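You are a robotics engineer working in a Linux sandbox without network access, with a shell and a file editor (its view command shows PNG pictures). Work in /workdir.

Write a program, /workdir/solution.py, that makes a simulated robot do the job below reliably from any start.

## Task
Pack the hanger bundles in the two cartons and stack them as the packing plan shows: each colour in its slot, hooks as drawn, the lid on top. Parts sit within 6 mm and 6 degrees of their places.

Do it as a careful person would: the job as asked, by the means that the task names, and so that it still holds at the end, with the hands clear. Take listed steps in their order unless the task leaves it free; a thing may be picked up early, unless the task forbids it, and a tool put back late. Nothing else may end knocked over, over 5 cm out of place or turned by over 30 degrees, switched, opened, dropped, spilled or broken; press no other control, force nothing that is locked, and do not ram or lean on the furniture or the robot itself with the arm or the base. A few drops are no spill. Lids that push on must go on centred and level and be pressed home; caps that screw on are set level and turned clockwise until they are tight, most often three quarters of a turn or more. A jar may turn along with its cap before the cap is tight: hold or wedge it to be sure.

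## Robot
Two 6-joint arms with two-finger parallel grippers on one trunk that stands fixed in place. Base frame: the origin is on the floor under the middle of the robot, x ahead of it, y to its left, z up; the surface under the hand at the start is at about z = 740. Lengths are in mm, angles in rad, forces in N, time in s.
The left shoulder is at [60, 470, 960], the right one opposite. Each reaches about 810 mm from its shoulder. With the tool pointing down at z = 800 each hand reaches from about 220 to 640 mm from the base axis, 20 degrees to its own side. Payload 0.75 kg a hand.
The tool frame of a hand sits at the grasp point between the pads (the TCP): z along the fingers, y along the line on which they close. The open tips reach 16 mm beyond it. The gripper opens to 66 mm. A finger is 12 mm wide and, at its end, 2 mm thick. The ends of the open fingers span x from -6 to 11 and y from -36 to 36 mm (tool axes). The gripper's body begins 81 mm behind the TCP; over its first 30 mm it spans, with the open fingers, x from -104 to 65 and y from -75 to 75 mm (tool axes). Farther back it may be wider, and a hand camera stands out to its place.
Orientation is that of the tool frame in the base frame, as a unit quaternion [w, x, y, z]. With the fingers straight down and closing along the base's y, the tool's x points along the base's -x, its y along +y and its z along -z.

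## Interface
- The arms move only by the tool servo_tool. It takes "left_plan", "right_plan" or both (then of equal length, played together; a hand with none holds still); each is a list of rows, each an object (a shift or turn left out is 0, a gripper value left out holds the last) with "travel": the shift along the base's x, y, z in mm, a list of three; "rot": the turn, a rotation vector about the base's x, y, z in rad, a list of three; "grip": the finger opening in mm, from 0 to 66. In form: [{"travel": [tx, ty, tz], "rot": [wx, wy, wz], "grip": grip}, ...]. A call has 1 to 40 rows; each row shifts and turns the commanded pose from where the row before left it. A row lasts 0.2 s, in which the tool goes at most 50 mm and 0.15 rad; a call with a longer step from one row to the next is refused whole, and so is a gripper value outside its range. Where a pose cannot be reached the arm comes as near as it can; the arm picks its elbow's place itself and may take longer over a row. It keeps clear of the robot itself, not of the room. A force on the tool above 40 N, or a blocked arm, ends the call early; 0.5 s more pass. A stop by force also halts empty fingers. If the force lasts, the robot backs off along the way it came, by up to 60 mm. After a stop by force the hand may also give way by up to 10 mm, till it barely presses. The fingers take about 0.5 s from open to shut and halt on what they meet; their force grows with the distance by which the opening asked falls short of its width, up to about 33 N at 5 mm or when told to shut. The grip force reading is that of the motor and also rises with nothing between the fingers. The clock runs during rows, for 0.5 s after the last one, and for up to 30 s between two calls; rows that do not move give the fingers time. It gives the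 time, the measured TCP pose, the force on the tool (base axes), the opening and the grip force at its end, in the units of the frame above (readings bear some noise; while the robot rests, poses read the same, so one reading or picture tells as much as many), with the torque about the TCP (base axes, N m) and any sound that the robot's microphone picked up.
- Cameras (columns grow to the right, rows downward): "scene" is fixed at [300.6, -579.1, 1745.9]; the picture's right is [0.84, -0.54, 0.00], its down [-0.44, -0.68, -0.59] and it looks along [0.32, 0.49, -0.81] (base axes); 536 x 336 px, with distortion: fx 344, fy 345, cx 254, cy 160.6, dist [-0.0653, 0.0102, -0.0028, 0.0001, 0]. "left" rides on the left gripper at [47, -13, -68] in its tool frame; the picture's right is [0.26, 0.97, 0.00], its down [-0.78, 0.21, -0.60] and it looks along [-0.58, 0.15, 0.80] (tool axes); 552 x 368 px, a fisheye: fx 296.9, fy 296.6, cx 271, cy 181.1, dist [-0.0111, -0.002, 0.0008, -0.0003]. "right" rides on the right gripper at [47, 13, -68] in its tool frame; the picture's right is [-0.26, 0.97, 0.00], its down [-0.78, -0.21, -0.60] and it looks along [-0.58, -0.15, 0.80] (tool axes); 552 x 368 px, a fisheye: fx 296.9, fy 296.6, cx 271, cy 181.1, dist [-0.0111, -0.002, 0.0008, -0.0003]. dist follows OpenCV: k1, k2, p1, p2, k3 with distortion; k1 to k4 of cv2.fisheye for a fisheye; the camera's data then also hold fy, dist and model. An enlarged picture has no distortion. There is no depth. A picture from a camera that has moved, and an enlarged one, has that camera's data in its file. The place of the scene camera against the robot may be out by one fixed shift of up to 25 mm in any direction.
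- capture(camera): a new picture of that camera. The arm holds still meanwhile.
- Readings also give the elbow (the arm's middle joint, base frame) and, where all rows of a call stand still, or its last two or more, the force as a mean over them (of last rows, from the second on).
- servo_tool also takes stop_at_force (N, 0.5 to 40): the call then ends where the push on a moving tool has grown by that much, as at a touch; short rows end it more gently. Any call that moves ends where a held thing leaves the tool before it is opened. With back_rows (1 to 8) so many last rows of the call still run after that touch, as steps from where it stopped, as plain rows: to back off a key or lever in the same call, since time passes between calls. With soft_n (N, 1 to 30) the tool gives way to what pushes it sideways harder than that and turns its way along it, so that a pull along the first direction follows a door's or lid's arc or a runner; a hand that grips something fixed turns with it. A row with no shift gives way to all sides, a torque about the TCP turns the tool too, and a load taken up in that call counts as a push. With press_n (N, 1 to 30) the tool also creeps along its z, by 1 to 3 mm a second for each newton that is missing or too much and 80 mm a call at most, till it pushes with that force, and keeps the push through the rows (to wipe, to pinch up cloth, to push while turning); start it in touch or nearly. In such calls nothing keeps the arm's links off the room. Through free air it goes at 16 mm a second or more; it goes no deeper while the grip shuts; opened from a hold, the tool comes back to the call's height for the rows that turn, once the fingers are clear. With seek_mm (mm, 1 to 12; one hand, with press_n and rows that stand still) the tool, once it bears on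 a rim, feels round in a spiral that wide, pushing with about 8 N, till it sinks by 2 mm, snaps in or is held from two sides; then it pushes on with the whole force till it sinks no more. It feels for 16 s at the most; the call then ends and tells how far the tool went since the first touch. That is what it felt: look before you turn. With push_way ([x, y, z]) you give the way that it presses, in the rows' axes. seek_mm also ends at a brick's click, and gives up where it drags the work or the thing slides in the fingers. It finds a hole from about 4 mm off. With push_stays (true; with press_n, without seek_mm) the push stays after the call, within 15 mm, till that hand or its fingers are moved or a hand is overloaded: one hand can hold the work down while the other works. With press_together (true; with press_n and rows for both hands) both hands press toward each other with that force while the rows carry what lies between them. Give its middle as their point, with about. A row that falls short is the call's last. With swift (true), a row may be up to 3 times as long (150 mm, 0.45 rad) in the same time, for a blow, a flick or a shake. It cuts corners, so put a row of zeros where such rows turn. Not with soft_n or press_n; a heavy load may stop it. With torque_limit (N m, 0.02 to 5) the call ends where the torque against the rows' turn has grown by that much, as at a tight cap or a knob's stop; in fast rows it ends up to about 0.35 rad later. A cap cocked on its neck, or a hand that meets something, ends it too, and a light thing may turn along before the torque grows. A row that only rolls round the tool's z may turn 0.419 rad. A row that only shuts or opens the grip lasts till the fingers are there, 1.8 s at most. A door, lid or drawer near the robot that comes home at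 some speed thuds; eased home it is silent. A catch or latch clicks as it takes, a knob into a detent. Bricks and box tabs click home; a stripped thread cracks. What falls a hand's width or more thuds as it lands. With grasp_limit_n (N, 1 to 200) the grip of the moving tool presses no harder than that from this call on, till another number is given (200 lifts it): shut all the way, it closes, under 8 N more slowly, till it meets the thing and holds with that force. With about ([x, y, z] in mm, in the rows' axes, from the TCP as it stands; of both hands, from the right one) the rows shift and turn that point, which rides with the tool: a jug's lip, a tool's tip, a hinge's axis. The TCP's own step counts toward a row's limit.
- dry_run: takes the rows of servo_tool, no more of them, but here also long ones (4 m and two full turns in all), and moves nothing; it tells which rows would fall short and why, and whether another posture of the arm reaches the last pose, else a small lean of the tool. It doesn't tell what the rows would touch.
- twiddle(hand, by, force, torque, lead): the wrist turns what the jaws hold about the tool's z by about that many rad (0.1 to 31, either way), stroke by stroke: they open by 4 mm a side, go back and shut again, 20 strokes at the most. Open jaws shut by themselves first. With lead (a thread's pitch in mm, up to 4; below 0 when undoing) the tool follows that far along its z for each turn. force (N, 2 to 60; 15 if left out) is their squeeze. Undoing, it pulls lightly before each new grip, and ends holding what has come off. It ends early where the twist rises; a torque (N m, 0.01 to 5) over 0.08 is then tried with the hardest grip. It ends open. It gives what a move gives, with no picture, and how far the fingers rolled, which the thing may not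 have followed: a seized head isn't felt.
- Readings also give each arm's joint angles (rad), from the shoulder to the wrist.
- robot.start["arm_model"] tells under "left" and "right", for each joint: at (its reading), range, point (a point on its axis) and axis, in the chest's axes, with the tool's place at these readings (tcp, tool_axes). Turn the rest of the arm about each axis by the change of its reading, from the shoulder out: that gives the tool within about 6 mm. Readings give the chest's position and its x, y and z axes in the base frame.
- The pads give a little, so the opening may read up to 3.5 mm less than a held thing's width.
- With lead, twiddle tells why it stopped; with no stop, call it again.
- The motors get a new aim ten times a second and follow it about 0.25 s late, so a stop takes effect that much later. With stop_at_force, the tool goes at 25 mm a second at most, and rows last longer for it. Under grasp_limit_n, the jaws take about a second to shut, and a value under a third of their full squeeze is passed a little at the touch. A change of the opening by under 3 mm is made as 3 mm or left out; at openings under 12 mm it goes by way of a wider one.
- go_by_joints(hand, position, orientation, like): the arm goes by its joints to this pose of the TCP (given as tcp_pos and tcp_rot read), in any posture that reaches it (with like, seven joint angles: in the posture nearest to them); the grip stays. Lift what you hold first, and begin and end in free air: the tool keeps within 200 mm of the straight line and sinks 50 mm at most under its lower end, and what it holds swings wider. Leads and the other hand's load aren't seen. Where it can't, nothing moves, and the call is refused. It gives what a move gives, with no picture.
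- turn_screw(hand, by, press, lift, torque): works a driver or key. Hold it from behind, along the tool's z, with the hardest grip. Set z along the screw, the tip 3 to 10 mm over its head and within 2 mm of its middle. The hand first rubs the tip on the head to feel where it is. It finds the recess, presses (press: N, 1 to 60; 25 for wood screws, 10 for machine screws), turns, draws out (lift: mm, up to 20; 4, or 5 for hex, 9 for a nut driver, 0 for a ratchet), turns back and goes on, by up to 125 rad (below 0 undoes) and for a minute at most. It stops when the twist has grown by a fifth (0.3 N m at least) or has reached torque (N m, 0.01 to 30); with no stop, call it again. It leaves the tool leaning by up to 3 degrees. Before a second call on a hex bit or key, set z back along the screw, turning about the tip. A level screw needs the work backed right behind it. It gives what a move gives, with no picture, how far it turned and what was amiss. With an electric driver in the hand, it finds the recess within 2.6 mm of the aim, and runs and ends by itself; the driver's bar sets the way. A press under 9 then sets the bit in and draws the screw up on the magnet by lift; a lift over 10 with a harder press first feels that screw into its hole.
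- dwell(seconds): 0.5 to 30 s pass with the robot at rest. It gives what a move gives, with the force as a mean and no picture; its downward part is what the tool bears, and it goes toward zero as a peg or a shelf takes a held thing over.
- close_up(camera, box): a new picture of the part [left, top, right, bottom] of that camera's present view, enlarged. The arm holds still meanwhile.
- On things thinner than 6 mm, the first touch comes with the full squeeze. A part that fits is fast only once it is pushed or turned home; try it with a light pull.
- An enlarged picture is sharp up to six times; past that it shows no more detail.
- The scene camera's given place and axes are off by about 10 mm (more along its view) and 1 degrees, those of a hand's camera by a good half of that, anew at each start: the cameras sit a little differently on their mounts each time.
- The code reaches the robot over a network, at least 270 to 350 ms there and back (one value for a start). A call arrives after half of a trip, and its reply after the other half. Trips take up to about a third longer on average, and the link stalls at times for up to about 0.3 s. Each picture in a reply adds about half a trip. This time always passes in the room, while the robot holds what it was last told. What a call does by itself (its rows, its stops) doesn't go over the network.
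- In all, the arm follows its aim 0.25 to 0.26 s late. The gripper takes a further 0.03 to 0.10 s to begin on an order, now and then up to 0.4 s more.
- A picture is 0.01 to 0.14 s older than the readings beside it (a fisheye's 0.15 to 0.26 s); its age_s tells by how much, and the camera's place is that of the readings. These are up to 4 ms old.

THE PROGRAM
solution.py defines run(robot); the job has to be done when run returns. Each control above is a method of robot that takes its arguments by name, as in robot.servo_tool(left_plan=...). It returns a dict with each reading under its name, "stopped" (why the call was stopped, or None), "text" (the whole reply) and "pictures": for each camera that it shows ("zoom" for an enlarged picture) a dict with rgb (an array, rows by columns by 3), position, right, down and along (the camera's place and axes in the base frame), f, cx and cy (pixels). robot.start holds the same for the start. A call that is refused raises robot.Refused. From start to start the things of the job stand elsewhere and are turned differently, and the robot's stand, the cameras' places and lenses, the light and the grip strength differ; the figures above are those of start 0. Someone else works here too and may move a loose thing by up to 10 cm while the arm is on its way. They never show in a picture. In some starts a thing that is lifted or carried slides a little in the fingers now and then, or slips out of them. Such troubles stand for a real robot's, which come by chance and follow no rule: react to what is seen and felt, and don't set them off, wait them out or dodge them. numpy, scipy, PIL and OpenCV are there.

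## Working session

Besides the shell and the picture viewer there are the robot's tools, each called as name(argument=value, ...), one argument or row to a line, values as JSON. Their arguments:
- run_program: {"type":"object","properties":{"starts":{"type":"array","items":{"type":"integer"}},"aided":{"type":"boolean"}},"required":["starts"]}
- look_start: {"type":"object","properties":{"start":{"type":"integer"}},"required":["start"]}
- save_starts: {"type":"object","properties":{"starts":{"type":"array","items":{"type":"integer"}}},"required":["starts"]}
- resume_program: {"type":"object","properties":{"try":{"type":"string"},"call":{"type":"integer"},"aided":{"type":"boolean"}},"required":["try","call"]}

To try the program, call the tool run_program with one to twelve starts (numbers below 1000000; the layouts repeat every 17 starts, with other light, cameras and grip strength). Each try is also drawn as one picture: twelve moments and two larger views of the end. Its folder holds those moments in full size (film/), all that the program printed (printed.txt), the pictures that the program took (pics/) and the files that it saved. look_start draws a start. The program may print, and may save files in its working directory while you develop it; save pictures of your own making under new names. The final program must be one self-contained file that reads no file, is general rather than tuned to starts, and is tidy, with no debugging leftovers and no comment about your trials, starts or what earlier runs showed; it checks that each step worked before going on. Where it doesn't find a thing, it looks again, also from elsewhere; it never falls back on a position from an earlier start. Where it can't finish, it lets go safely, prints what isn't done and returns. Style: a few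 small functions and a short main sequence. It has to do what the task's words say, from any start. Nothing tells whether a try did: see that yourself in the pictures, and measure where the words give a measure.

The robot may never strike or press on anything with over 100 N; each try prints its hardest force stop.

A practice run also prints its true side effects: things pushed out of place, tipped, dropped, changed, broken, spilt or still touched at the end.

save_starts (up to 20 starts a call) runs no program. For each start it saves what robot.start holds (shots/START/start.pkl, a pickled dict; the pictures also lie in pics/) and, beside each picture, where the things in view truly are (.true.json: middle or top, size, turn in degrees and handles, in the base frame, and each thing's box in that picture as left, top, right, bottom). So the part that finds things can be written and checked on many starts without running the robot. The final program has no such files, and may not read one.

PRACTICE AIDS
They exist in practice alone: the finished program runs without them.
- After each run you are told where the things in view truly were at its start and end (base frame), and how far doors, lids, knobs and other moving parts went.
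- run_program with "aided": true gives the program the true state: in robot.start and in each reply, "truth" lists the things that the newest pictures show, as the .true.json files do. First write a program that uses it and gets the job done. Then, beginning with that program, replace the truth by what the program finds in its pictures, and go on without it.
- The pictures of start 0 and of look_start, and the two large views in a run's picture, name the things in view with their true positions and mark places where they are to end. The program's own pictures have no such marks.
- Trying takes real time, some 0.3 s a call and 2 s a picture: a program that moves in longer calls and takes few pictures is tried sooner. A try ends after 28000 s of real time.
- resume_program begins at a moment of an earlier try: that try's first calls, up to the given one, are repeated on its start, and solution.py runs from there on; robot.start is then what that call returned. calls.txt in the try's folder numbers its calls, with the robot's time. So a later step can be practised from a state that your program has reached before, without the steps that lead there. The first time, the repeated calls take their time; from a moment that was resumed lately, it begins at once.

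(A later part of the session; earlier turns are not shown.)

View /workdir/v/m.png

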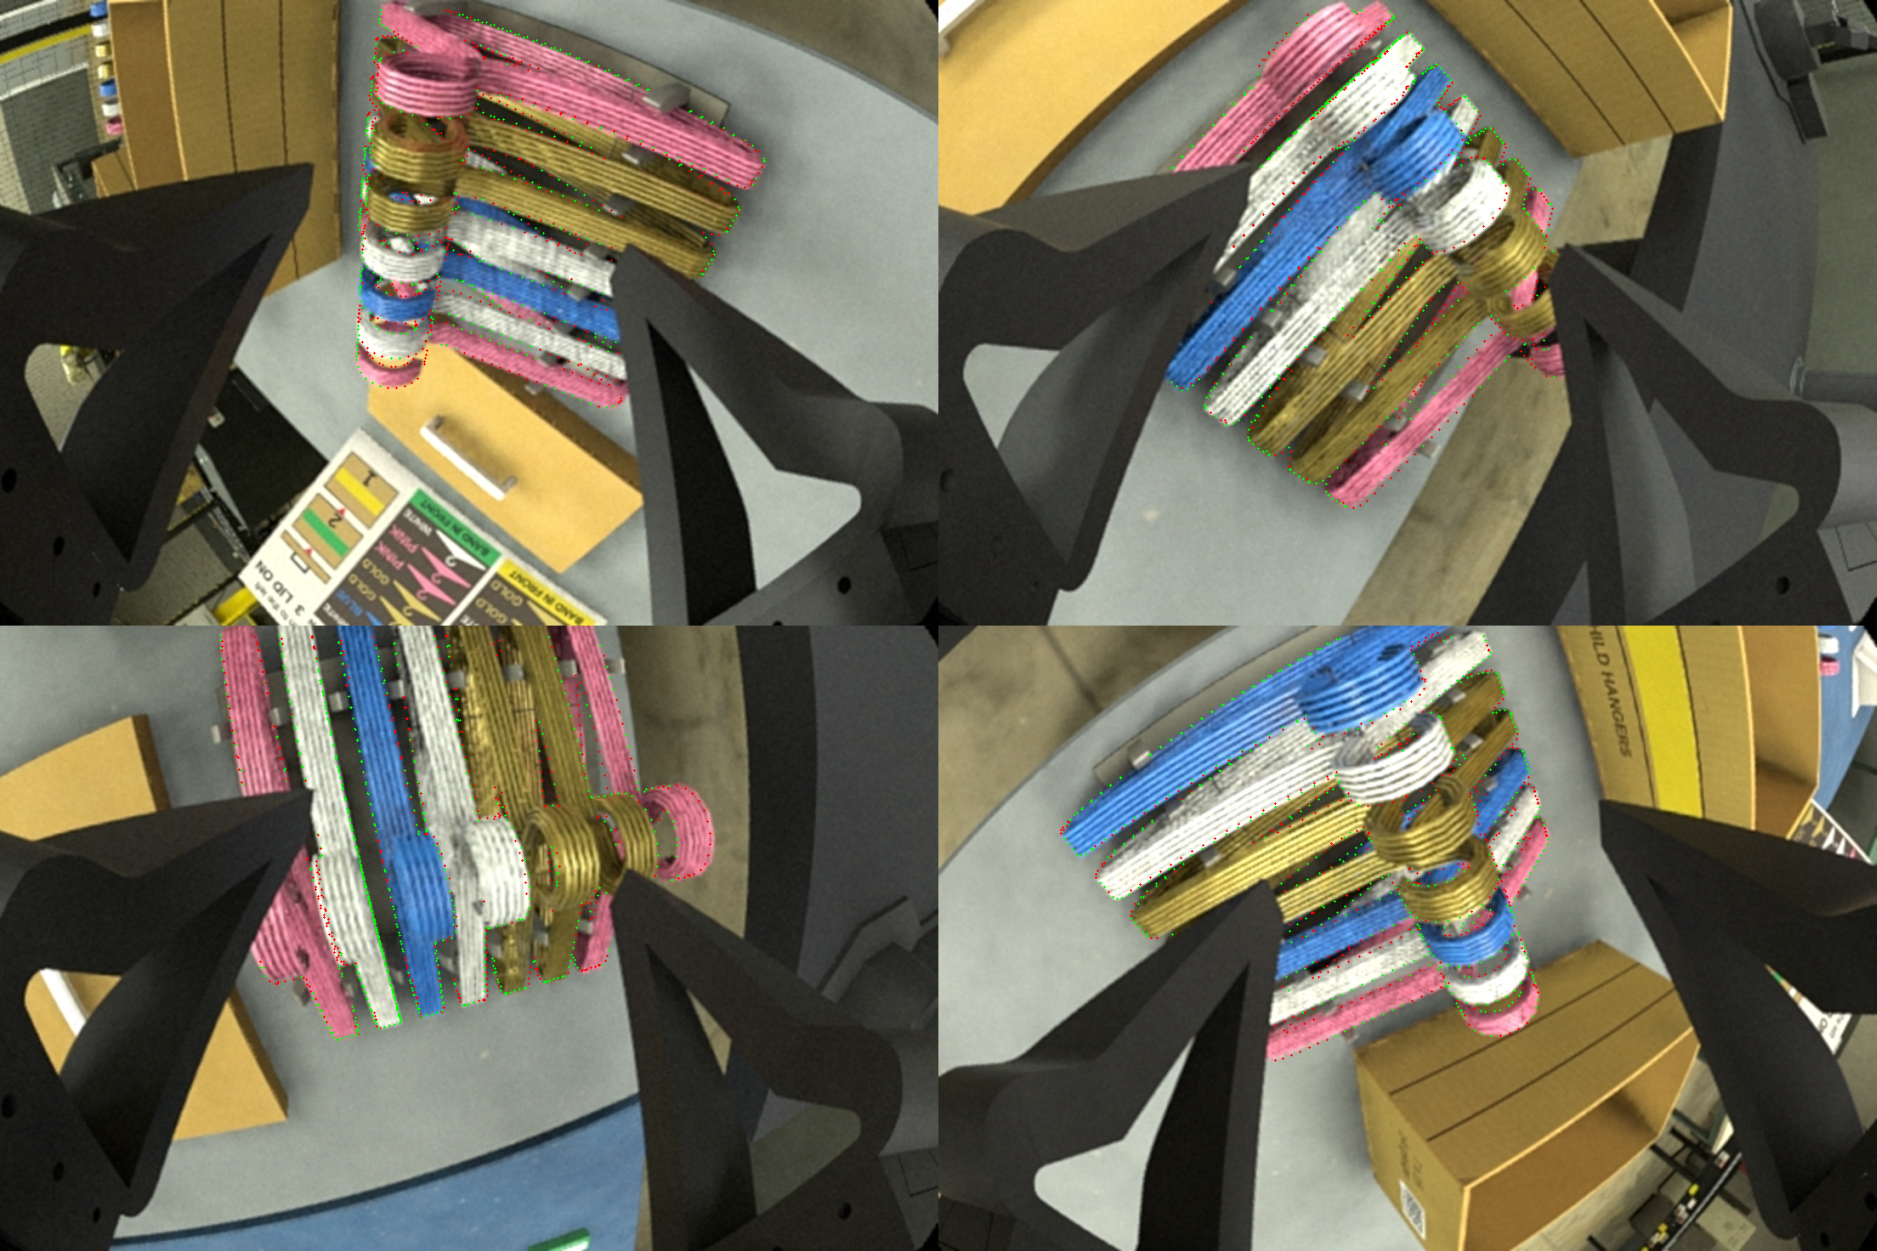

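```bash
cd /workdir; ls; wc -l src/*; cat src/10_geometry.py src/20_arm.py
```

```text
__pycache__
base_dev.py
build.py
core.py
dbg.py
dev.py
ds.py
e1.py
e2.py
e3.py
e4.py
finger.pkl
fit0.py
lay.py
montage.py
offline.py
ov.py
pics
rec.py
runs
shots
solution.py
src
start0
t1.py
t10.py
t11.py
t12.py
t13.py
t14.py
t15.py
t16.py
t17.py
t18.py
t19.py
t2.py
t20.py
t3.py
t4.py
t5.py
t6.py
t7.py
t8.py
t9.py
v
  127 src/10_geometry.py
  164 src/20_arm.py
  147 src/30_shapes.py
  153 src/40_vision.py
  102 src/50_survey.py
  225 src/60_planning.py
  112 src/80_job.py
 1030 total
"""Pack the hanger bundles into two cartons, stack the cartons and put the lid on."""
import cv2
import numpy as np
from scipy.sparse.csgraph import dijkstra
from scipy.spatial.transform import Rotation

# ------------------------------------------------------------------ geometry

X, Y, Z, RX, RY, RZ = range(6)
DEG = np.pi / 180
RANDOM = np.random.default_rng(0)


class Trouble(Exception):
    """A step that could not be done."""


def move(axis, value):
    """Shift along or turn about one axis, as 4x4 matrices."""
    value = np.asarray(value, float)
    T = np.zeros(value.shape + (4, 4)) + np.eye(4)
    if axis < RX:
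        T[..., axis, 3] = value
    else:
        i, j = (axis + 1) % 3, (axis + 2) % 3
        T[..., i, i] = T[..., j, j] = np.cos(value)
        T[..., j, i], T[..., i, j] = np.sin(value), -np.sin(value)
    return T


def pose(x=0, y=0, z=0, yaw=0):
    return move(X, x) @ move(Y, y) @ move(Z, z) @ move(RZ, yaw)


def frame(position, axes):
    T = np.eye(4)
    T[:3, :3], T[:3, 3] = Rotation.from_matrix(axes).as_matrix(), position
    return T


def inv(T):
    return np.linalg.inv(T)


def exp(twist):
    """Pose of a shift and a rotation vector."""
    twist = np.asarray(twist, float)
    T = np.zeros(twist.shape[:-1] + (4, 4)) + np.eye(4)
    T[..., :3, :3] = Rotation.from_rotvec(twist[..., 3:]).as_matrix()
    T[..., :3, 3] = twist[..., :3]
    return T


def log(T):
    return np.concatenate([T[..., :3, 3], Rotation.from_matrix(T[..., :3, :3]).as_rotvec()], -1)


def adjoint(T):
    """Carries twists from a frame into its parent."""
    A = np.zeros(T.shape[:-2] + (6, 6))
    A[..., :3, :3] = A[..., 3:, 3:] = T[..., :3, :3]
    A[..., :3, 3:] = np.cross(T[..., :3, 3:], T[..., :3, :3], axis=-2)
    return A


def apply(T, points):
    return np.asarray(points) @ np.swapaxes(T[..., :3, :3], -1, -2) + T[..., None, :3, 3]


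def norm(v):
    return np.linalg.norm(v, axis=-1)


def wrap(angle):
    return (angle + np.pi) % (2 * np.pi) - np.pi


def yaw_of(T):
    return np.arctan2(T[..., 1, 0], T[..., 0, 0])


def spread(x, y, z, rx, ry, rz):
    """Covariance of a twist from standard deviations in mm and degrees."""
    return np.diag(np.array([x, y, z, rx * DEG, ry * DEG, rz * DEG]) ** 2)


def between(A, B, step=12):
    """Poses on the straight way from A to B."""
    shift, turn = B[:3, 3] - A[:3, 3], log(inv(A) @ B)[3:]
    share = np.linspace(0, 1, 2 + int(max(norm(shift), 250 * norm(turn)) / step))[:, None]
    T = A @ exp(np.c_[0 * share * shift, share * turn])
    T[:, :3, 3] += share * shift
    return T


def raised(T, height):
    return move(Z, height) @ T


def box(x, y, z):
    """The matrix that maps the cube from -1 to 1 on the box with these ranges."""
    T = np.diag([*abs(np.diff([x, y, z])[:, 0]) / 2, 1])
    T[:3, 3] = np.mean([x, y, z], 1)
    return T


def half_sizes(boxes):
    return np.linalg.norm(boxes[..., :3, :3], axis=-2)


def surface(boxes, step):
    """A grid of points on the faces of boxes."""
    points = []
    for T in boxes:
        grid = np.stack(np.meshgrid(*[np.linspace(-1, 1, 2 + int(2 * h / step)) for h in half_sizes(T)]), -1)
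        points.append(apply(T, grid[abs(grid).max(-1) == 1]))
    return np.vstack(points)


def gaps(points, boxes):
    """How far points lie outside the nearest of the boxes."""
    flat = np.vstack([points.reshape(-1, 3).T, np.ones(points.size // 3)]).astype(np.float32)
    halves = half_sizes(boxes)[..., None].astype(np.float32)
    least = np.full(flat.shape[1], np.inf, np.float32)
    for rows, half in zip(inv(boxes)[:, :3].astype(np.float32) * halves, halves):
        least = np.minimum(least, (abs(rows @ flat) - half).max(0))
    return least.reshape(points.shape[:-1])


# ---------------------------------------------------------------------- arms

LINK_AXES = (X, Y, Z, RX, RY, RZ, RY, X, Z, RY, Z, RZ, RY, RZ, Z)
LINK_DOUBT = np.array([6, 6, 6, *np.full(2, .4 * DEG), *np.full(2, .6 * DEG), .5, .7, .6 * DEG, .7,
                       *np.full(3, 2.5 * DEG), .3])
JOINTS = [5, 6, 9, 11, 12, 13]
LOWEST = np.array([-170, -95, 32, -170, 17, -170]) * DEG
HIGHEST = np.array([170, 66, 160, 170, 120, 170]) * DEG
MASSES = ((1, 6, (40, 0, 204), .79), (2, 9, (0, 0, 105), .32), (3, 9, (0, 0, 252), .41),
          (4, 12, (0, 0, 47), .115), (5, 14, (-12, 0, -107), .85))  # joint, link, place, kg
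SOFTNESS = np.array([0, .2, .09, .5, .4, .5]) * DEG / 1000  # rad per N mm
FOREARM = [box((-28, 28), (-40, 40), (-30, 320))]
HAND = [box((-30, 30), (-35, 35), (-215, -111)), box((-25, 25), (-75, 75), (-111, -81)),
        box((25, 65), (-25, 25), (-111, -81)), box((38, 58), (-25, 25), (-81, -66)),
        box((-104, -25), (-25, 25), (-135, -83))]
FINGERS = [box((-6, 11), (-22, 22), (-5, 16)), box((-15, 17), (-33, 33), (-30, -5)),
           box((-23, 25), (-44, 44), (-81, -30))]


class Arm:
    """One arm: its calibrated kinematics and moves that make up for sag and friction."""

    def __init__(self, robot, name):
        self.robot, self.name = robot, name
        self.side = 1 if name == 'left' else -1
        self.links = np.array([60, 470 * self.side, 960, 0, 0, 0, 0, 59.55, 300, 0, 300, 0, 0, 0, 199.75])
        self.error = np.zeros(21)  # of the 15 links and of the camera's mount
        self.doubt = np.diag(np.r_[LINK_DOUBT, 6, 5, 6, np.full(3, .4 * DEG)] ** -2.)
        self.read(robot.start)
        self.aim = self.q - self.sag(self.q)
        self.stated_mount = inv(self.tool()) @ stated_pose(robot.start['pictures'][name])

    def frames(self, q, true=True):
        values = np.zeros(np.shape(q)[:-1] + (15,)) + self.links + self.error[:15] * true
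        values[..., JOINTS] += q
        frames = [np.eye(4)]
        for k, axis in enumerate(LINK_AXES):
            frames.append(frames[-1] @ move(axis, values[..., k]))
        return np.stack(frames[1:], -3)

    def tool(self, q=None, true=True):
        return self.frames(self.q if q is None else q, true)[..., -1, :, :]

    def pose(self):
        return self.tool()

    def mount(self):
        return self.stated_mount @ exp(self.error[15:])

    def camera(self, q):
        """The camera's pose, and the twists by which each error moves it."""
        frames = self.frames(q)
        camera = frames[..., -1, :, :] @ self.mount()
        twists = np.swapaxes(adjoint(frames), -1, -2)[..., range(15), LINK_AXES, :]
        return camera, np.concatenate([np.swapaxes(twists, -1, -2), adjoint(camera)], -1)

    def solve(self, T, true=True):
        """Joint angles for tool poses."""
        v = self.links + self.error[:15] * true
        T = inv(pose(*v[:3]) @ move(RX, v[3]) @ move(RY, v[4])) @ T
        wrist = T[..., :3, 3] - v[14] * T[..., :3, 2]
        upper, crank, fore = np.hypot(v[7], v[8]), np.arctan2(v[7], v[8]), v[10]
        bend = np.arccos(np.clip((norm(wrist) ** 2 - upper ** 2 - fore ** 2) / (2 * upper * fore), -1, 1))
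        waist = np.arctan2(wrist[..., 1], wrist[..., 0])
        shoulder = (np.arctan2(norm(wrist[..., :2]), wrist[..., 2]) - crank
                    - np.arctan2(fore * np.sin(bend), upper + fore * np.cos(bend)))
        M = move(RY, -shoulder - bend - crank) @ move(RZ, -waist) @ T
        q = np.stack([waist, shoulder, bend + crank, np.arctan2(M[..., 1, 2], M[..., 0, 2]),
                      np.arccos(np.clip(M[..., 2, 2], -1, 1)), np.arctan2(M[..., 2, 1], -M[..., 2, 0])], -1)
        return wrap(q - v[JOINTS])

    def sag(self, q):
        """How far the arm's weight turns each joint."""
        frames, torque = self.frames(q, False), np.zeros(np.shape(q))
        for last, link, place, mass in MASSES:
            centre = apply(frames[..., link, :, :], [place])[..., 0, :]
            for j, k in enumerate(JOINTS[:last + 1]):
                moment = np.cross(centre - frames[..., k, :3, 3], [0, 0, -9.81 * mass])
                torque[..., j] += (moment * frames[..., k, :3, LINK_AXES[k] - RX]).sum(-1)
        return torque * SOFTNESS

    def read(self, reply):
        turn = Rotation.from_quat(np.roll(reply[self.name + '_tcp_rot'], -1)).as_matrix()
        self.q = self.solve(frame(reply[self.name + '_tcp_pos'], turn), False)
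        self.width = reply[self.name + '_width']

    def play(self, rows, **options):
        for i in range(0, len(rows), 40):
            reply = self.robot.servo_tool(**{self.name + '_plan': rows[i:i + 40]}, **options)
            self.read(reply)
            if reply['stopped']:
                self.aim = self.q - self.sag(self.q)
                return reply['stopped']

    def follow(self, path, speed=42, grip=None, rest=0):
        """Go through joint waypoints at about that many mm a row."""
        path = self.paced(np.vstack([self.q, path]), speed)
        sag = self.sag(path)
        friction = np.array([.14, .3, .42, .12, .21, .18]) * DEG + np.outer(.58 * abs(sag[:, 1]), np.eye(6)[1])
        lead, aims = self.aim - path[0] + sag[0], [self.aim]
        for i in range(1, len(path)):
            lead = np.clip(lead + 6 * (path[i] - path[i - 1]), -friction[i], friction[i])
            aims.append(path[i] - sag[i] + lead)
        tools = self.tool(np.array(aims), False)
        rows = []
        for A, B in zip(tools, tools[1:]):
            travel, turn = B[:3, 3] - A[:3, 3], log(B @ inv(A))[3:]
            parts = int(max(norm(travel) / 49.5, norm(turn) / .148)) + 1
            rows += [{'travel': (travel / parts).tolist(), 'rot': (turn / parts).tolist()}] * parts
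        if grip is not None:
            rows[0] = dict(rows[0], grip=float(grip))
        stopped = self.play(rows + [{}] * rest)
        if stopped:
            raise Trouble(f'the {self.name} arm was stopped: {stopped}')
        self.aim = aims[-1] + .7 * (self.q - path[-1])

    def paced(self, path, speed):
        """One waypoint a row, slower at the start, at corners and at the end."""
        parts = 2 + int(abs(np.diff(path, axis=0)).max() / .03)
        fine = np.vstack([np.linspace(a, b, parts) for a, b in zip(path, path[1:])])
        tools = self.tool(fine)
        steps = log(inv(tools[:-1]) @ tools[1:])
        cost = np.maximum(np.maximum(norm(steps[:, :3]), 310 * norm(steps[:, 3:])),
                          220 * abs(np.diff(fine, axis=0)).max(1))
        ways = np.diff(path, axis=0) / (norm(np.diff(path, axis=0))[:, None] + 1e-9)
        cost[parts - 1::parts] += speed * np.minimum(norm(np.diff(ways, axis=0)), 1)
        way = np.r_[0, np.cumsum(cost + 1e-9)]
        count = int(way[-1] / speed + 1.8) + (way[-1] > 2 * speed)
        pace = np.minimum(np.minimum(np.arange(count), np.arange(count)[::-1]) + .7, 2)
        marks = np.r_[0, np.cumsum(pace)] * way[-1] / pace.sum()
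        return np.array([np.interp(marks, way, joint) for joint in fine.T]).T

    def go(self, *tools, speed=25, **options):
        """Go straight from one tool pose to the next."""
        path = self.solve(np.vstack([between(A, B)[1:] for A, B in zip((self.tool(), *tools), tools)]))
        if not within_reach(path, 6 * DEG).all():
            raise Trouble(f'the {self.name} arm cannot reach')
        self.follow(path, speed, **options)

    def settle(self, T, slack=(1, 1, 1.5), point=np.eye(4)):
        """Correct until a frame on the tool is within that many mm, along its axes, of its place."""
        for _ in range(5):
            if (abs(log(inv(T @ point) @ self.tool() @ point)[:3]) < slack).all():
                return
            self.go(T)

    def grip(self, width, **options):
        self.play([{'grip': float(width)}], **options)


def within_reach(q, spare=0):
    return ((q > LOWEST - spare) & (q < HIGHEST + spare / 2)).all(-1)


def strain(q):
    """Grows towards the joints' limits."""
    room = np.minimum(q - LOWEST, HIGHEST - q) / (np.array([20, 15, 22, 25, 20, 25]) * DEG)
    return np.where(within_reach(q), 2 * (np.clip(1 - room, 0, 1) ** 2).sum(-1), np.inf)


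def stated_pose(picture):
    return frame(picture['position'], np.array([picture['right'], picture['down'], picture['along']]).T)
```

```bash
cd /workdir; cat src/30_shapes.py src/40_vision.py src/50_survey.py
```

```text
# -------------------------------------------------------------------- shapes

TABLE = 740
ORANGE, WARM, LIGHT, BLUE, PINK, GOLD, WHITE, OWN = range(8)  # picture channels
CARTON_HIGH, NESTED, LID_SEAT = 152, 144, 130  # heights over a carton's foot
FLOOR, TOOTH_TIPS, SLOT_PITCH = 13, 66, 24.4
RACK_FLOOR, RACK_TIPS, RACK_PITCH = 4, 52, 29
CARD_LEAN = move(RX, -30 * DEG)
FINGER = np.array([  # z, least x, most x, inner y, outer y of a shut finger
    (16, -1.5, 8.35, 0, 2), (-20, -14.4, 15.7, 3.6, 17.6), (-34, -21, 23, 3.6, 24),
    (-50, -23, 25, 3.6, 29), (-81, -22, 22, 3.6, 29)])


def edge(a, b, inward, channel, bloom=.35, step=6, trim=3, radius=0):
    """Points on a straight edge: place, direction, the side that is higher in a channel, bloom in px, radius."""
    a, b = np.array(a, float), np.array(b, float)
    along = (b - a) / norm(b - a)
    points = np.linspace(a + trim * along, b - trim * along, max(2, int(norm(b - a) / step)))
    return np.c_[points, np.tile([*along, *inward, channel, bloom, radius], (len(points), 1))]


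def outline(half, wide, z, inward, channel, *style):
    """The four edges of a level rectangle; inward gives (towards the middle, up)."""
    edges = []
    for s in (-1, 1):
        edges.append(edge((-half, s * wide, z), (half, s * wide, z), (0, -s * inward[0], inward[1]), channel, *style))
        edges.append(edge((s * half, -wide, z), (s * half, wide, z), (-s * inward[0], 0, inward[1]), channel, *style))
    return edges


def pointing(x, y, z, heading, tilt=0, roll=0):
    """A tool pose that points down, tilted towards a heading; angles in degrees."""
    return pose(x, y, z, heading * DEG) @ move(RY, -tilt * DEG) @ move(RX, roll * DEG) @ np.diag([-1, 1, -1, 1])


def pinch(x, y, z, heading, tilt, depth, roll=0):
    """The tool pose at which the fingertips are that deep beyond a point."""
    return pointing(x, y, z, heading, tilt, roll) @ pose(-3.4, 0, depth - 16)


class Shape:
    """Edges to look for in pictures, boxes that hide them, and a hull to keep clear of."""

    def __init__(self, edges, boxes=(), hull=(), colours=-1):
        self.edges, self.boxes, self.hull = np.vstack(edges), np.reshape(boxes, (-1, 4, 4)), np.reshape(hull, (-1, 4, 4))
        self.colours = np.broadcast_to(colours, len(self.boxes))

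    def placed(self, T, colour=LIGHT):
        """The shape in a parent frame, with its own colour known."""
        edges = self.edges.copy()
        edges[:, :9] = (edges[:, :9].reshape(-1, 3) @ T[:3, :3].T).reshape(-1, 9)
        edges[:, :3] += T[:3, 3]
        edges[edges[:, 9] == OWN, 9] = colour
        return Shape([edges], T @ self.boxes, T @ self.hull, np.where(self.colours == OWN, colour, -1))

    def held_by(self, grasps, thick, opening, back):
        """Add (tool pose, effort) pairs, the width when held, the opening and the run-up."""
        self.grasps, self.effort = (np.array(column) for column in zip(*grasps))
        self.squared = self.grasps
        self.thick, self.opening, self.back = thick, opening, move(Z, -back)
        self.points = surface(self.hull, 26)
        return self


def joined(shapes):
    return Shape([s.edges for s in shapes], np.vstack([s.boxes for s in shapes]), (), np.hstack([s.colours for s in shapes]))


def carton_shape():
    a, b, h, wall = 137.5, 90.65, CARTON_HIGH, 2.8
    edges = outline(a, b, h, (1, 0), ORANGE, .9) + outline(a - wall, b - wall, h, (-1, 0), ORANGE, .8)
    edges += outline(a, b, 7.5, (0, 1), WARM)
    edges += [edge((s * a, t * b, 7.5), (s * a, t * b, h), (-s, -t, 0), WARM, step=10) for s in (-1, 1) for t in (-1, 1)]
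    boxes = [box((-a, a), (s * b, s * (b - wall)), (7.5, h)) for s in (-1, 1)]
    boxes += [box((s * a, s * (a - wall)), (-b, b), (7.5, h)) for s in (-1, 1)]
    grasps = [(pose(yaw=side * np.pi / 2) @ pinch(along, out - 1, h, heading, tilt, 32), (tilt / 35) ** 2 + abs(along) / 35)
              for side, (half, out) in enumerate([(a, b), (b, a)] * 2) for along in (0, half - 48, 48 - half)
              for heading in (0, 180) for tilt in (0, 18, 32, 45, 55)]
    shape = Shape(edges, boxes + [box((-a, a), (-b, b), (7.5, FLOOR))], box((-139, 139), (-92, 92), (0, h)))
    return shape.held_by(grasps, 4.3, 30, 65)


def lid_shape():
    a, b, h = 145, 98, 25.3
    boxes = [box((-a, a), (-b, b), (0, h)), box((-50, 50), (-7, 7), (h, 50))]
    rolls = (0, 10, -10, 18, -18, 25, -25)
    grasps = [(pinch(0, 0, 50, heading, tilt, 16, roll), (tilt / 40) ** 2 + (roll / 12) ** 2)
              for heading in (0, 180) for tilt in (0, 20, 35, 47) for roll in rolls]
    edges = outline(a, b, h, (1, 0), ORANGE, .1, 4)
    shape = Shape(edges, boxes, boxes).held_by(grasps, 14, 36, 50)
    shape.squared = shape.grasps[::len(rolls)].repeat(len(rolls), 0)  # the handle may square up with the pads
    return shape


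def bundle_shape():
    half = [(0, 74), (12, 65.7), (119, 26.8), (124.6, 19), (123.5, 10.5), (116, 5.5), (0, 5.5)]
    hook = [(0, 74), (0, 84.5), (15, 95)] + [(19 * np.cos(a), 105.5 + 19 * np.sin(a)) for a in np.linspace(0, 195, 8) * DEG]
    edges, boxes = [], []
    for line in (half, np.multiply(half, (-1, 1)), hook):
        for (x0, z0), (x1, z1) in zip(line, line[1:]):
            T, length = pose(x0, 0, z0) @ move(RY, np.arctan2(z0 - z1, x1 - x0)), np.hypot(x1 - x0, z1 - z0)
            wires = [edge((0, 6.8 * s, 1.8 * t), (length, 6.8 * s, 1.8 * t), (0, -s, -t), OWN, 0, 6, 2, 1.1)
                     for s in (-1, 1) for t in (-1, 1)]
            edges.append(Shape(wires).placed(T, OWN).edges)
            boxes.append(T @ box((-.5, length + .5), (-7.9, 7.9), (-2.9, 2.9)))
    for x, z, radius, way in ((0, 105.5, 21.7, 1), (0, 105.5, 21.7, -1), (116, 15.5, 11.8, -1), (-116, 15.5, 11.8, 1)):
        edges.append(edge((x, -8, z), (x, 8, z), (way, 0, 0), OWN, 0, 3, 1.2, radius))
    hull = [box((-130, 130), (-8.5, 8.5), (0, 66)), box((-26, 26), (-8.5, 8.5), (66, 127))]
    grasps = [(pinch(0, 0, 105, heading, tilt, 2), (tilt / 35) ** 2 + (tilt / 48) ** 8)
              for heading in (0, 180) for tilt in (0, 10, 20, 28, 35, 41, 46, 51)]
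    return Shape(edges, boxes, hull, OWN).held_by(grasps, 16.5, 27, 55)


def rack_shape():
    teeth = [box((x - 6, x + 6), (y - 2, y + 2), (0, RACK_TIPS)) for x in (-78, 78) for y in (np.arange(8) - 3.5) * RACK_PITCH]
    return Shape([np.zeros((0, 12))], teeth, box((-105, 105), (-112, 112), (0, RACK_TIPS)))


def card_shape():
    def rectangle(left, right, low, high, s):
        return [edge((x, 0, low), (x, 0, high), (t * s, 0, 0), WHITE, 0, 9) for x, t in ((left, 1), (right, -1))] + [
            edge((left, 0, z), (right, 0, z), (0, 0, t * s), WHITE, 0, 9) for z, t in ((low, 1), (high, -1))]

    edges = rectangle(-211, 211, 0, 303, 1) + rectangle(-202, -62.5, 10, 249, -1) + rectangle(-53.5, 86, 10, 249, -1)
    edges += rectangle(103, 196, 32, 98, -1) + rectangle(103, 196, 110, 176, -1)
    sheet = Shape(edges, box((-211, 211), (0, 2), (0, 303)), box((-215, 215), (-2, 110), (0, 305)))
    return sheet.placed(CARD_LEAN)


def fingers_shape(width):
    edges = []
    for s in (-1, 1):
        (z0, lo0, hi0, in0, out0), (z1, lo1, hi1, in1, out1) = FINGER[:2] + np.array([0, 0, 0, 1, 1]) * width / 2
        edges.append(edge((hi0, s * out0, z0), (hi1, s * out1, z1), (1, s, 0), LIGHT, 0, 2))
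        edges.append(edge((lo0, s * in0, z0), (lo1, s * in1, z1), (-1, -s, 0), LIGHT, 0, 2))
        edges.append(edge((lo0, s * in0, z0), (hi0, s * in0, z0), (0, -s, 1), LIGHT, 0, 1, 1.5))
    return Shape(edges)


def finger_corners(width, s):
    return np.array([[(x, s * (y + width / 2), z) for x in (lo, hi) for y in (inner, outer)]
                     for z, lo, hi, inner, outer in FINGER])


CARTON, LID, BUNDLE, RACK, CARD = carton_shape(), lid_shape(), bundle_shape(), rack_shape(), card_shape()


# -------------------------------------------------------------------- vision

class View:
    """One picture, with the eye that took it."""

    def __init__(self, picture, eye):
        self.picture, self.eye, self.q = picture, eye, eye.q
        self.rgb = cv2.GaussianBlur(picture['rgb'].astype(np.float32), (0, 0), .7)
        self.rgb /= np.percentile(self.rgb[..., 0], 90)
        r, g, b = np.moveaxis(self.rgb, 2, 0)
        self.channels = np.dstack([r - .6 * b, (r - b) / (r + b + .1), self.rgb.max(2), (b - r) / (r + b + .1),
                                   (r + b - 2 * g) / (r + g + .1), (g - b) / (g + b + .1), self.rgb.min(2)])
        self.covered = np.zeros(r.shape, np.uint8)
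        self.covered[:3] = self.covered[-3:] = self.covered[:, :3] = self.covered[:, -3:] = 1

    def cover_fingers(self):
        for s in (-1, 1):
            corners = apply(inv(self.eye.mount()), finger_corners(self.eye.width, s))
            for a, b in zip(corners, corners[1:]):
                pixels = self.project(np.linspace(a, b, 4).reshape(-1, 3))
                cv2.fillConvexPoly(self.covered, cv2.convexHull(pixels.round().astype(np.int32)), 1)
        self.covered = cv2.dilate(self.covered, np.ones((5, 5)))

    def pose(self):
        return self.eye.camera(self.q)[0]

    def project(self, points):
        """Pixels of points in the camera's frame."""
        c, k = self.picture, self.picture.get('dist')
        x, y, z = np.moveaxis(points, -1, 0)
        if c.get('model') == 'fisheye':
            r = np.hypot(x, y) + 1e-9
            t = np.arctan2(r, z)
            scale = t * np.polyval([*k[::-1], 1], np.minimum(t * t, 3)) / r
            x, y = x * scale, y * scale
        else:
            x, y = np.clip([x, y] / np.maximum(z, 1), -1.5, 1.5)
            if k is not None:
                rr = x * x + y * y
                scale = 1 + rr * (k[0] + rr * (k[1] + rr * k[4]))
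                x, y = (x * scale + 2 * k[2] * x * y + k[3] * (rr + 2 * x * x),
                        y * scale + 2 * k[3] * x * y + k[2] * (rr + 2 * y * y))
        return np.stack([c['f'] * x + c['cx'], c.get('fy', c['f']) * y + c['cy']], -1)

    def at(self, image, pixels):
        """Nearest values of an image."""
        u = np.clip(pixels + .5, 0, np.array(self.covered.shape[::-1]) - 1).astype(int)
        return image[u[..., 1], u[..., 0]]


def hits(points, boxes):
    """How far before each point of the camera's frame its line of sight enters each box; nan if it doesn't."""
    back, inner = inv(boxes).astype(np.float32), (1 - .3 / half_sizes(boxes))[..., None].astype(np.float32)
    rays = back[:, :3, :3] @ points.T.astype(np.float32) + 1e-12
    near, far = ((s * inner - back[:, :3, 3:]) / rays for s in (-1, 1))
    enter, leave = np.minimum(near, far).max(1), np.maximum(near, far).min(1)
    return np.where((enter < leave) & (leave > 0), (1 - enter) * norm(points), np.nan)


def trace(view, edges, T):
    """Pixels of edge points, their normals, and how far a twist of T moves them along these."""
    points = apply(T, edges[:, :3])
    pixels = view.project(points)
    slope = (view.project(points[:, None] + .01 * T[:3, :3].T) - pixels[:, None]) / .01
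    normals = np.einsum('ni,nij->nj', edges[:, 3:6], slope) @ [[0, 1], [-1, 0]]
    normals /= norm(normals)[:, None] + 1e-9
    push = np.einsum('nij,nj->ni', slope, normals)
    side = np.where((push * edges[:, 6:9]).sum(1) < 0, -1, 1)[:, None]
    normals, push = normals * side, push * side
    return pixels - normals * edges[:, 10:11], normals, np.c_[push, np.cross(edges[:, :3], push)]


def nearest_steps(view, edges, pixels, normals, reach):
    """How far along each normal the picture steps up; nan where it doesn't."""
    s = np.arange(-reach - 1, reach + 1.1, .5)
    line = (pixels[:, None] + s[:, None] * normals[:, None]).astype(np.float32)
    each = np.arange(len(edges))
    values = cv2.remap(view.channels, line, None, cv2.INTER_LINEAR)[each, :, edges[:, 9].astype(int)]
    rise = values[:, 2:] - values[:, :-2]
    a, b, c = rise[:, :-2], rise[:, 1:-1], rise[:, 2:]
    worth = ((b >= a) & (b > c) & (b > .02)) * np.minimum(b, .12) * np.exp(-(s[2:-2] / reach) ** 2)
    best = each, worth.argmax(1)
    found = s[2:-2][best[1]] + .25 * (a - c)[best] / ((a - 2 * b + c)[best] - 1e-9)
    return np.where(worth[best] > 0, found, np.nan)


class Fit:
    """A shape laid on the edges of a view: its pose in the camera's frame and how well it is known."""

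    def __init__(self, view, shape, guess, cov, screens=()):
        self.view, self.shape, self.guess, self.screens = view, shape, guess, np.reshape(screens, (-1, 4, 4))
        self.pose, self.prior, self.count, self.share = guess, np.linalg.inv(cov), 0, 0
        self.look()
        if len(self.edges) < 16:
            return
        moves = trace(view, self.edges, guess)[2]
        doubt = np.sqrt(np.percentile(np.einsum('ni,ij,nj->n', moves, cov, moves), 75))
        starts = self.likely_twists(cov, doubt) if doubt > 2.5 else [np.zeros(6)]
        tries = [self.refine(twist, (7, 5, 3)) for twist in starts]
        twist = max(tries, key=lambda t: t[1] - t[0] @ self.prior @ t[0] / 2)[0]
        self.pose = guess @ exp(twist)
        self.look()
        if len(self.edges) >= 16:
            twist, self.count, self.weight, self.pull = self.refine(twist, (3, 2, 2))
            self.pose, self.share = guess @ exp(twist), self.count / len(self.edges)
            self.surprise = twist @ self.prior @ twist

    def look(self):
        """Keep the edge points that can be seen."""
        edges = self.shape.edges.copy()
        sides = np.cross(edges[:, :3] - inv(self.pose)[:3, 3], edges[:, 3:6])
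        sides *= (np.sign((sides * edges[:, 6:9]).sum(1)) / norm(sides))[:, None]
        edges[:, :3] -= sides * edges[:, 11:]
        self.edges = edges[self.shows(edges[:, :3] - 1.3 * sides * (edges[:, 11:] > 0), edges[:, 9])]

    def shows(self, points, colours=OWN):
        """Which points are in plain view, with nothing of that colour behind them."""
        points = apply(self.pose, points)
        seen = (points[:, 2] > 10) & (self.view.at(self.view.covered, self.view.project(points)) == 0)
        before = hits(points[seen], np.vstack([self.pose @ self.shape.boxes, self.screens]))
        alike = (self.shape.colours[:, None] == np.broadcast_to(colours, len(seen))[seen])
        seen[seen] = ~(before > 2).any(0) & ~(alike & (before[:len(alike)] < np.inf)).any(0)
        return seen

    def likely_twists(self, cov, doubt):
        view, edges = self.view, self.edges[::1 + len(self.edges) // 90]
        normals, each = trace(view, edges, self.guess)[1], np.arange(len(edges))
        soft = cv2.GaussianBlur(view.channels, (0, 0), np.clip(doubt / 8, 1, 2.5))
        rises = np.stack([cv2.Sobel(soft, -1, 1, 0), cv2.Sobel(soft, -1, 0, 1)], -1) / 8
        twists, kept = np.zeros((1, 6)), []
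        for scale, count in ((1.3, 1500), (.3, 800), (.12, 500)):
            twists = twists[np.arange(count) % len(twists)] + RANDOM.multivariate_normal(np.zeros(6), cov * scale ** 2, count)
            pixels = view.project(apply(self.guess @ exp(twists), edges[:, :3]))
            rise = (view.at(rises, pixels)[:, each, edges[:, 9].astype(int)] * normals).sum(-1)
            order = np.argsort(-np.clip(rise, -.01, .025).sum(1))[:40]
            twists, pixels = twists[order], pixels[order]
        for i in range(len(twists)):
            if all(abs(((pixels[i] - pixels[j]) * normals).sum(1)).mean() > 2.5 for j in kept):
                kept.append(i)
        return twists[kept[:4]]

    def refine(self, twist, reaches):
        for reach in reaches:
            pixels, normals, moves = trace(self.view, self.edges, self.guess @ exp(twist))
            gaps = np.nan_to_num(nearest_steps(self.view, self.edges, pixels, normals, reach), nan=99)
            for _ in range(3):
                weights = (1 + (gaps / (.35 * reach)) ** 2) ** -2 / (.6 * reach) ** 2
                weight = moves.T @ (moves * weights[:, None])
                change = np.linalg.solve(weight + self.prior, moves.T @ (weights * gaps) - self.prior @ twist)
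                twist, gaps = twist + change, gaps - moves @ change
        return twist, (abs(gaps) < .9).sum(), weight, self.prior @ twist


# ------------------------------------------------- calibration and placement

class SceneCamera:
    name, q = 'scene', np.zeros(6)

    def __init__(self, picture):
        self.stated, self.error = stated_pose(picture), np.zeros(6)
        self.doubt = np.linalg.inv(spread(18, 18, 22, 1.2, 1.2, 1.2))

    def camera(self, q):
        T = np.broadcast_to(self.stated @ exp(self.error), np.shape(q)[:-1] + (4, 4))
        return T, adjoint(T)


class Place:
    """Where a thing stands between two disturbances."""

    def __init__(self, T, cov):
        self.first, self.doubt, self.error = T, np.linalg.inv(cov), np.zeros(6)

    def pose(self):
        return self.first @ exp(self.error)


class Survey:
    """Finds the errors of arms and cameras and the places of things from all sightings together."""
    JITTER = spread(.4, .4, .4, .07, .07, .07)

    def __init__(self, eyes):
        self.eyes, self.spans, self.size = eyes, {}, 0
        self.cov, self.sightings = np.zeros((0, 0)), {eye: [] for eye in eyes}
        for eye in eyes:
            self.enter(eye)

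    def enter(self, unknown):
        count = len(unknown.error)
        self.spans[unknown] = np.arange(self.size, self.size + count)
        self.size += count
        self.cov = np.pad(self.cov, (0, count))
        self.cov[-count:, -count:] = np.linalg.inv(unknown.doubt)

    def expect(self, view, place):
        """Pose of a place in a view's frame, and its covariance."""
        camera, twists = view.eye.camera(view.q)
        T = place.pose()
        moves, span = -adjoint(inv(T)) @ twists, self.spans[view.eye]
        if place in self.spans:
            moves, span = np.c_[moves, np.eye(6)], np.r_[span, self.spans[place]]
        cov = moves @ self.cov[np.ix_(span, span)] @ moves.T
        cov += self.jitter(inv(camera) @ T) + (0 if place in self.spans else np.linalg.inv(place.doubt))
        return inv(camera) @ T, cov

    def jitter(self, seen):
        carry = adjoint(inv(seen))
        return carry @ self.JITTER @ carry.T

    def add(self, fit, place):
        """Note a sighting of a place, or (with None) of the eye's own fingers."""
        if place is not None and place not in self.spans:
            self.enter(place)
        blur = np.linalg.inv(np.eye(6) + fit.weight @ self.jitter(fit.pose) * (.2 if place is None else 1))
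        self.sightings[fit.view.eye].append((fit.view.q, place, inv(fit.pose), blur @ fit.weight, blur @ fit.pull))

    def solve(self, rounds=2):
        for _ in range(rounds):
            H, g = np.zeros((self.size, self.size)), np.zeros(self.size)
            for unknown, span in self.spans.items():
                H[np.ix_(span, span)], g[span] = unknown.doubt, unknown.doubt @ unknown.error
            for eye in self.eyes:
                if self.sightings[eye]:
                    self.gather(eye, H, g)
            self.cov = np.linalg.inv(H)
            change = self.cov @ g
            for unknown, span in self.spans.items():
                unknown.error = unknown.error - change[span]

    def gather(self, eye, H, g):
        q, places, back, weights, pulls = zip(*self.sightings[eye])
        cameras, twists = eye.camera(np.array(q))
        T = np.array([place.pose() if place else camera @ inv(eye.mount()) for place, camera in zip(places, cameras)])
        misses, carried = log(np.array(back) @ inv(cameras) @ T), -adjoint(inv(T)) @ twists
        for place, miss, moves, weight, pull in zip(places, misses, carried, weights, pulls):
            if place:
                moves, span = np.c_[moves, np.eye(6)], np.r_[self.spans[eye], self.spans[place]]
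            else:
                moves, span = moves[:, 15:], self.spans[eye][15:]
            trust = 1 / (1 + miss @ weight @ miss / 30)
            H[np.ix_(span, span)] += trust * moves.T @ weight @ moves
            g[span] += trust * moves.T @ (weight @ miss - pull)


def sight_fingers(survey, view):
    """Find where the camera sits on its hand."""
    arm, span = view.eye, survey.spans[view.eye][15:]
    carry = adjoint(arm.mount())
    cov = carry @ (survey.cov[np.ix_(span, span)] + .2 * survey.JITTER) @ carry.T
    fit = Fit(view, fingers_shape(arm.width), inv(arm.mount()), cov)
    if fit.share > .6:
        survey.add(fit, None)
    return fit
```

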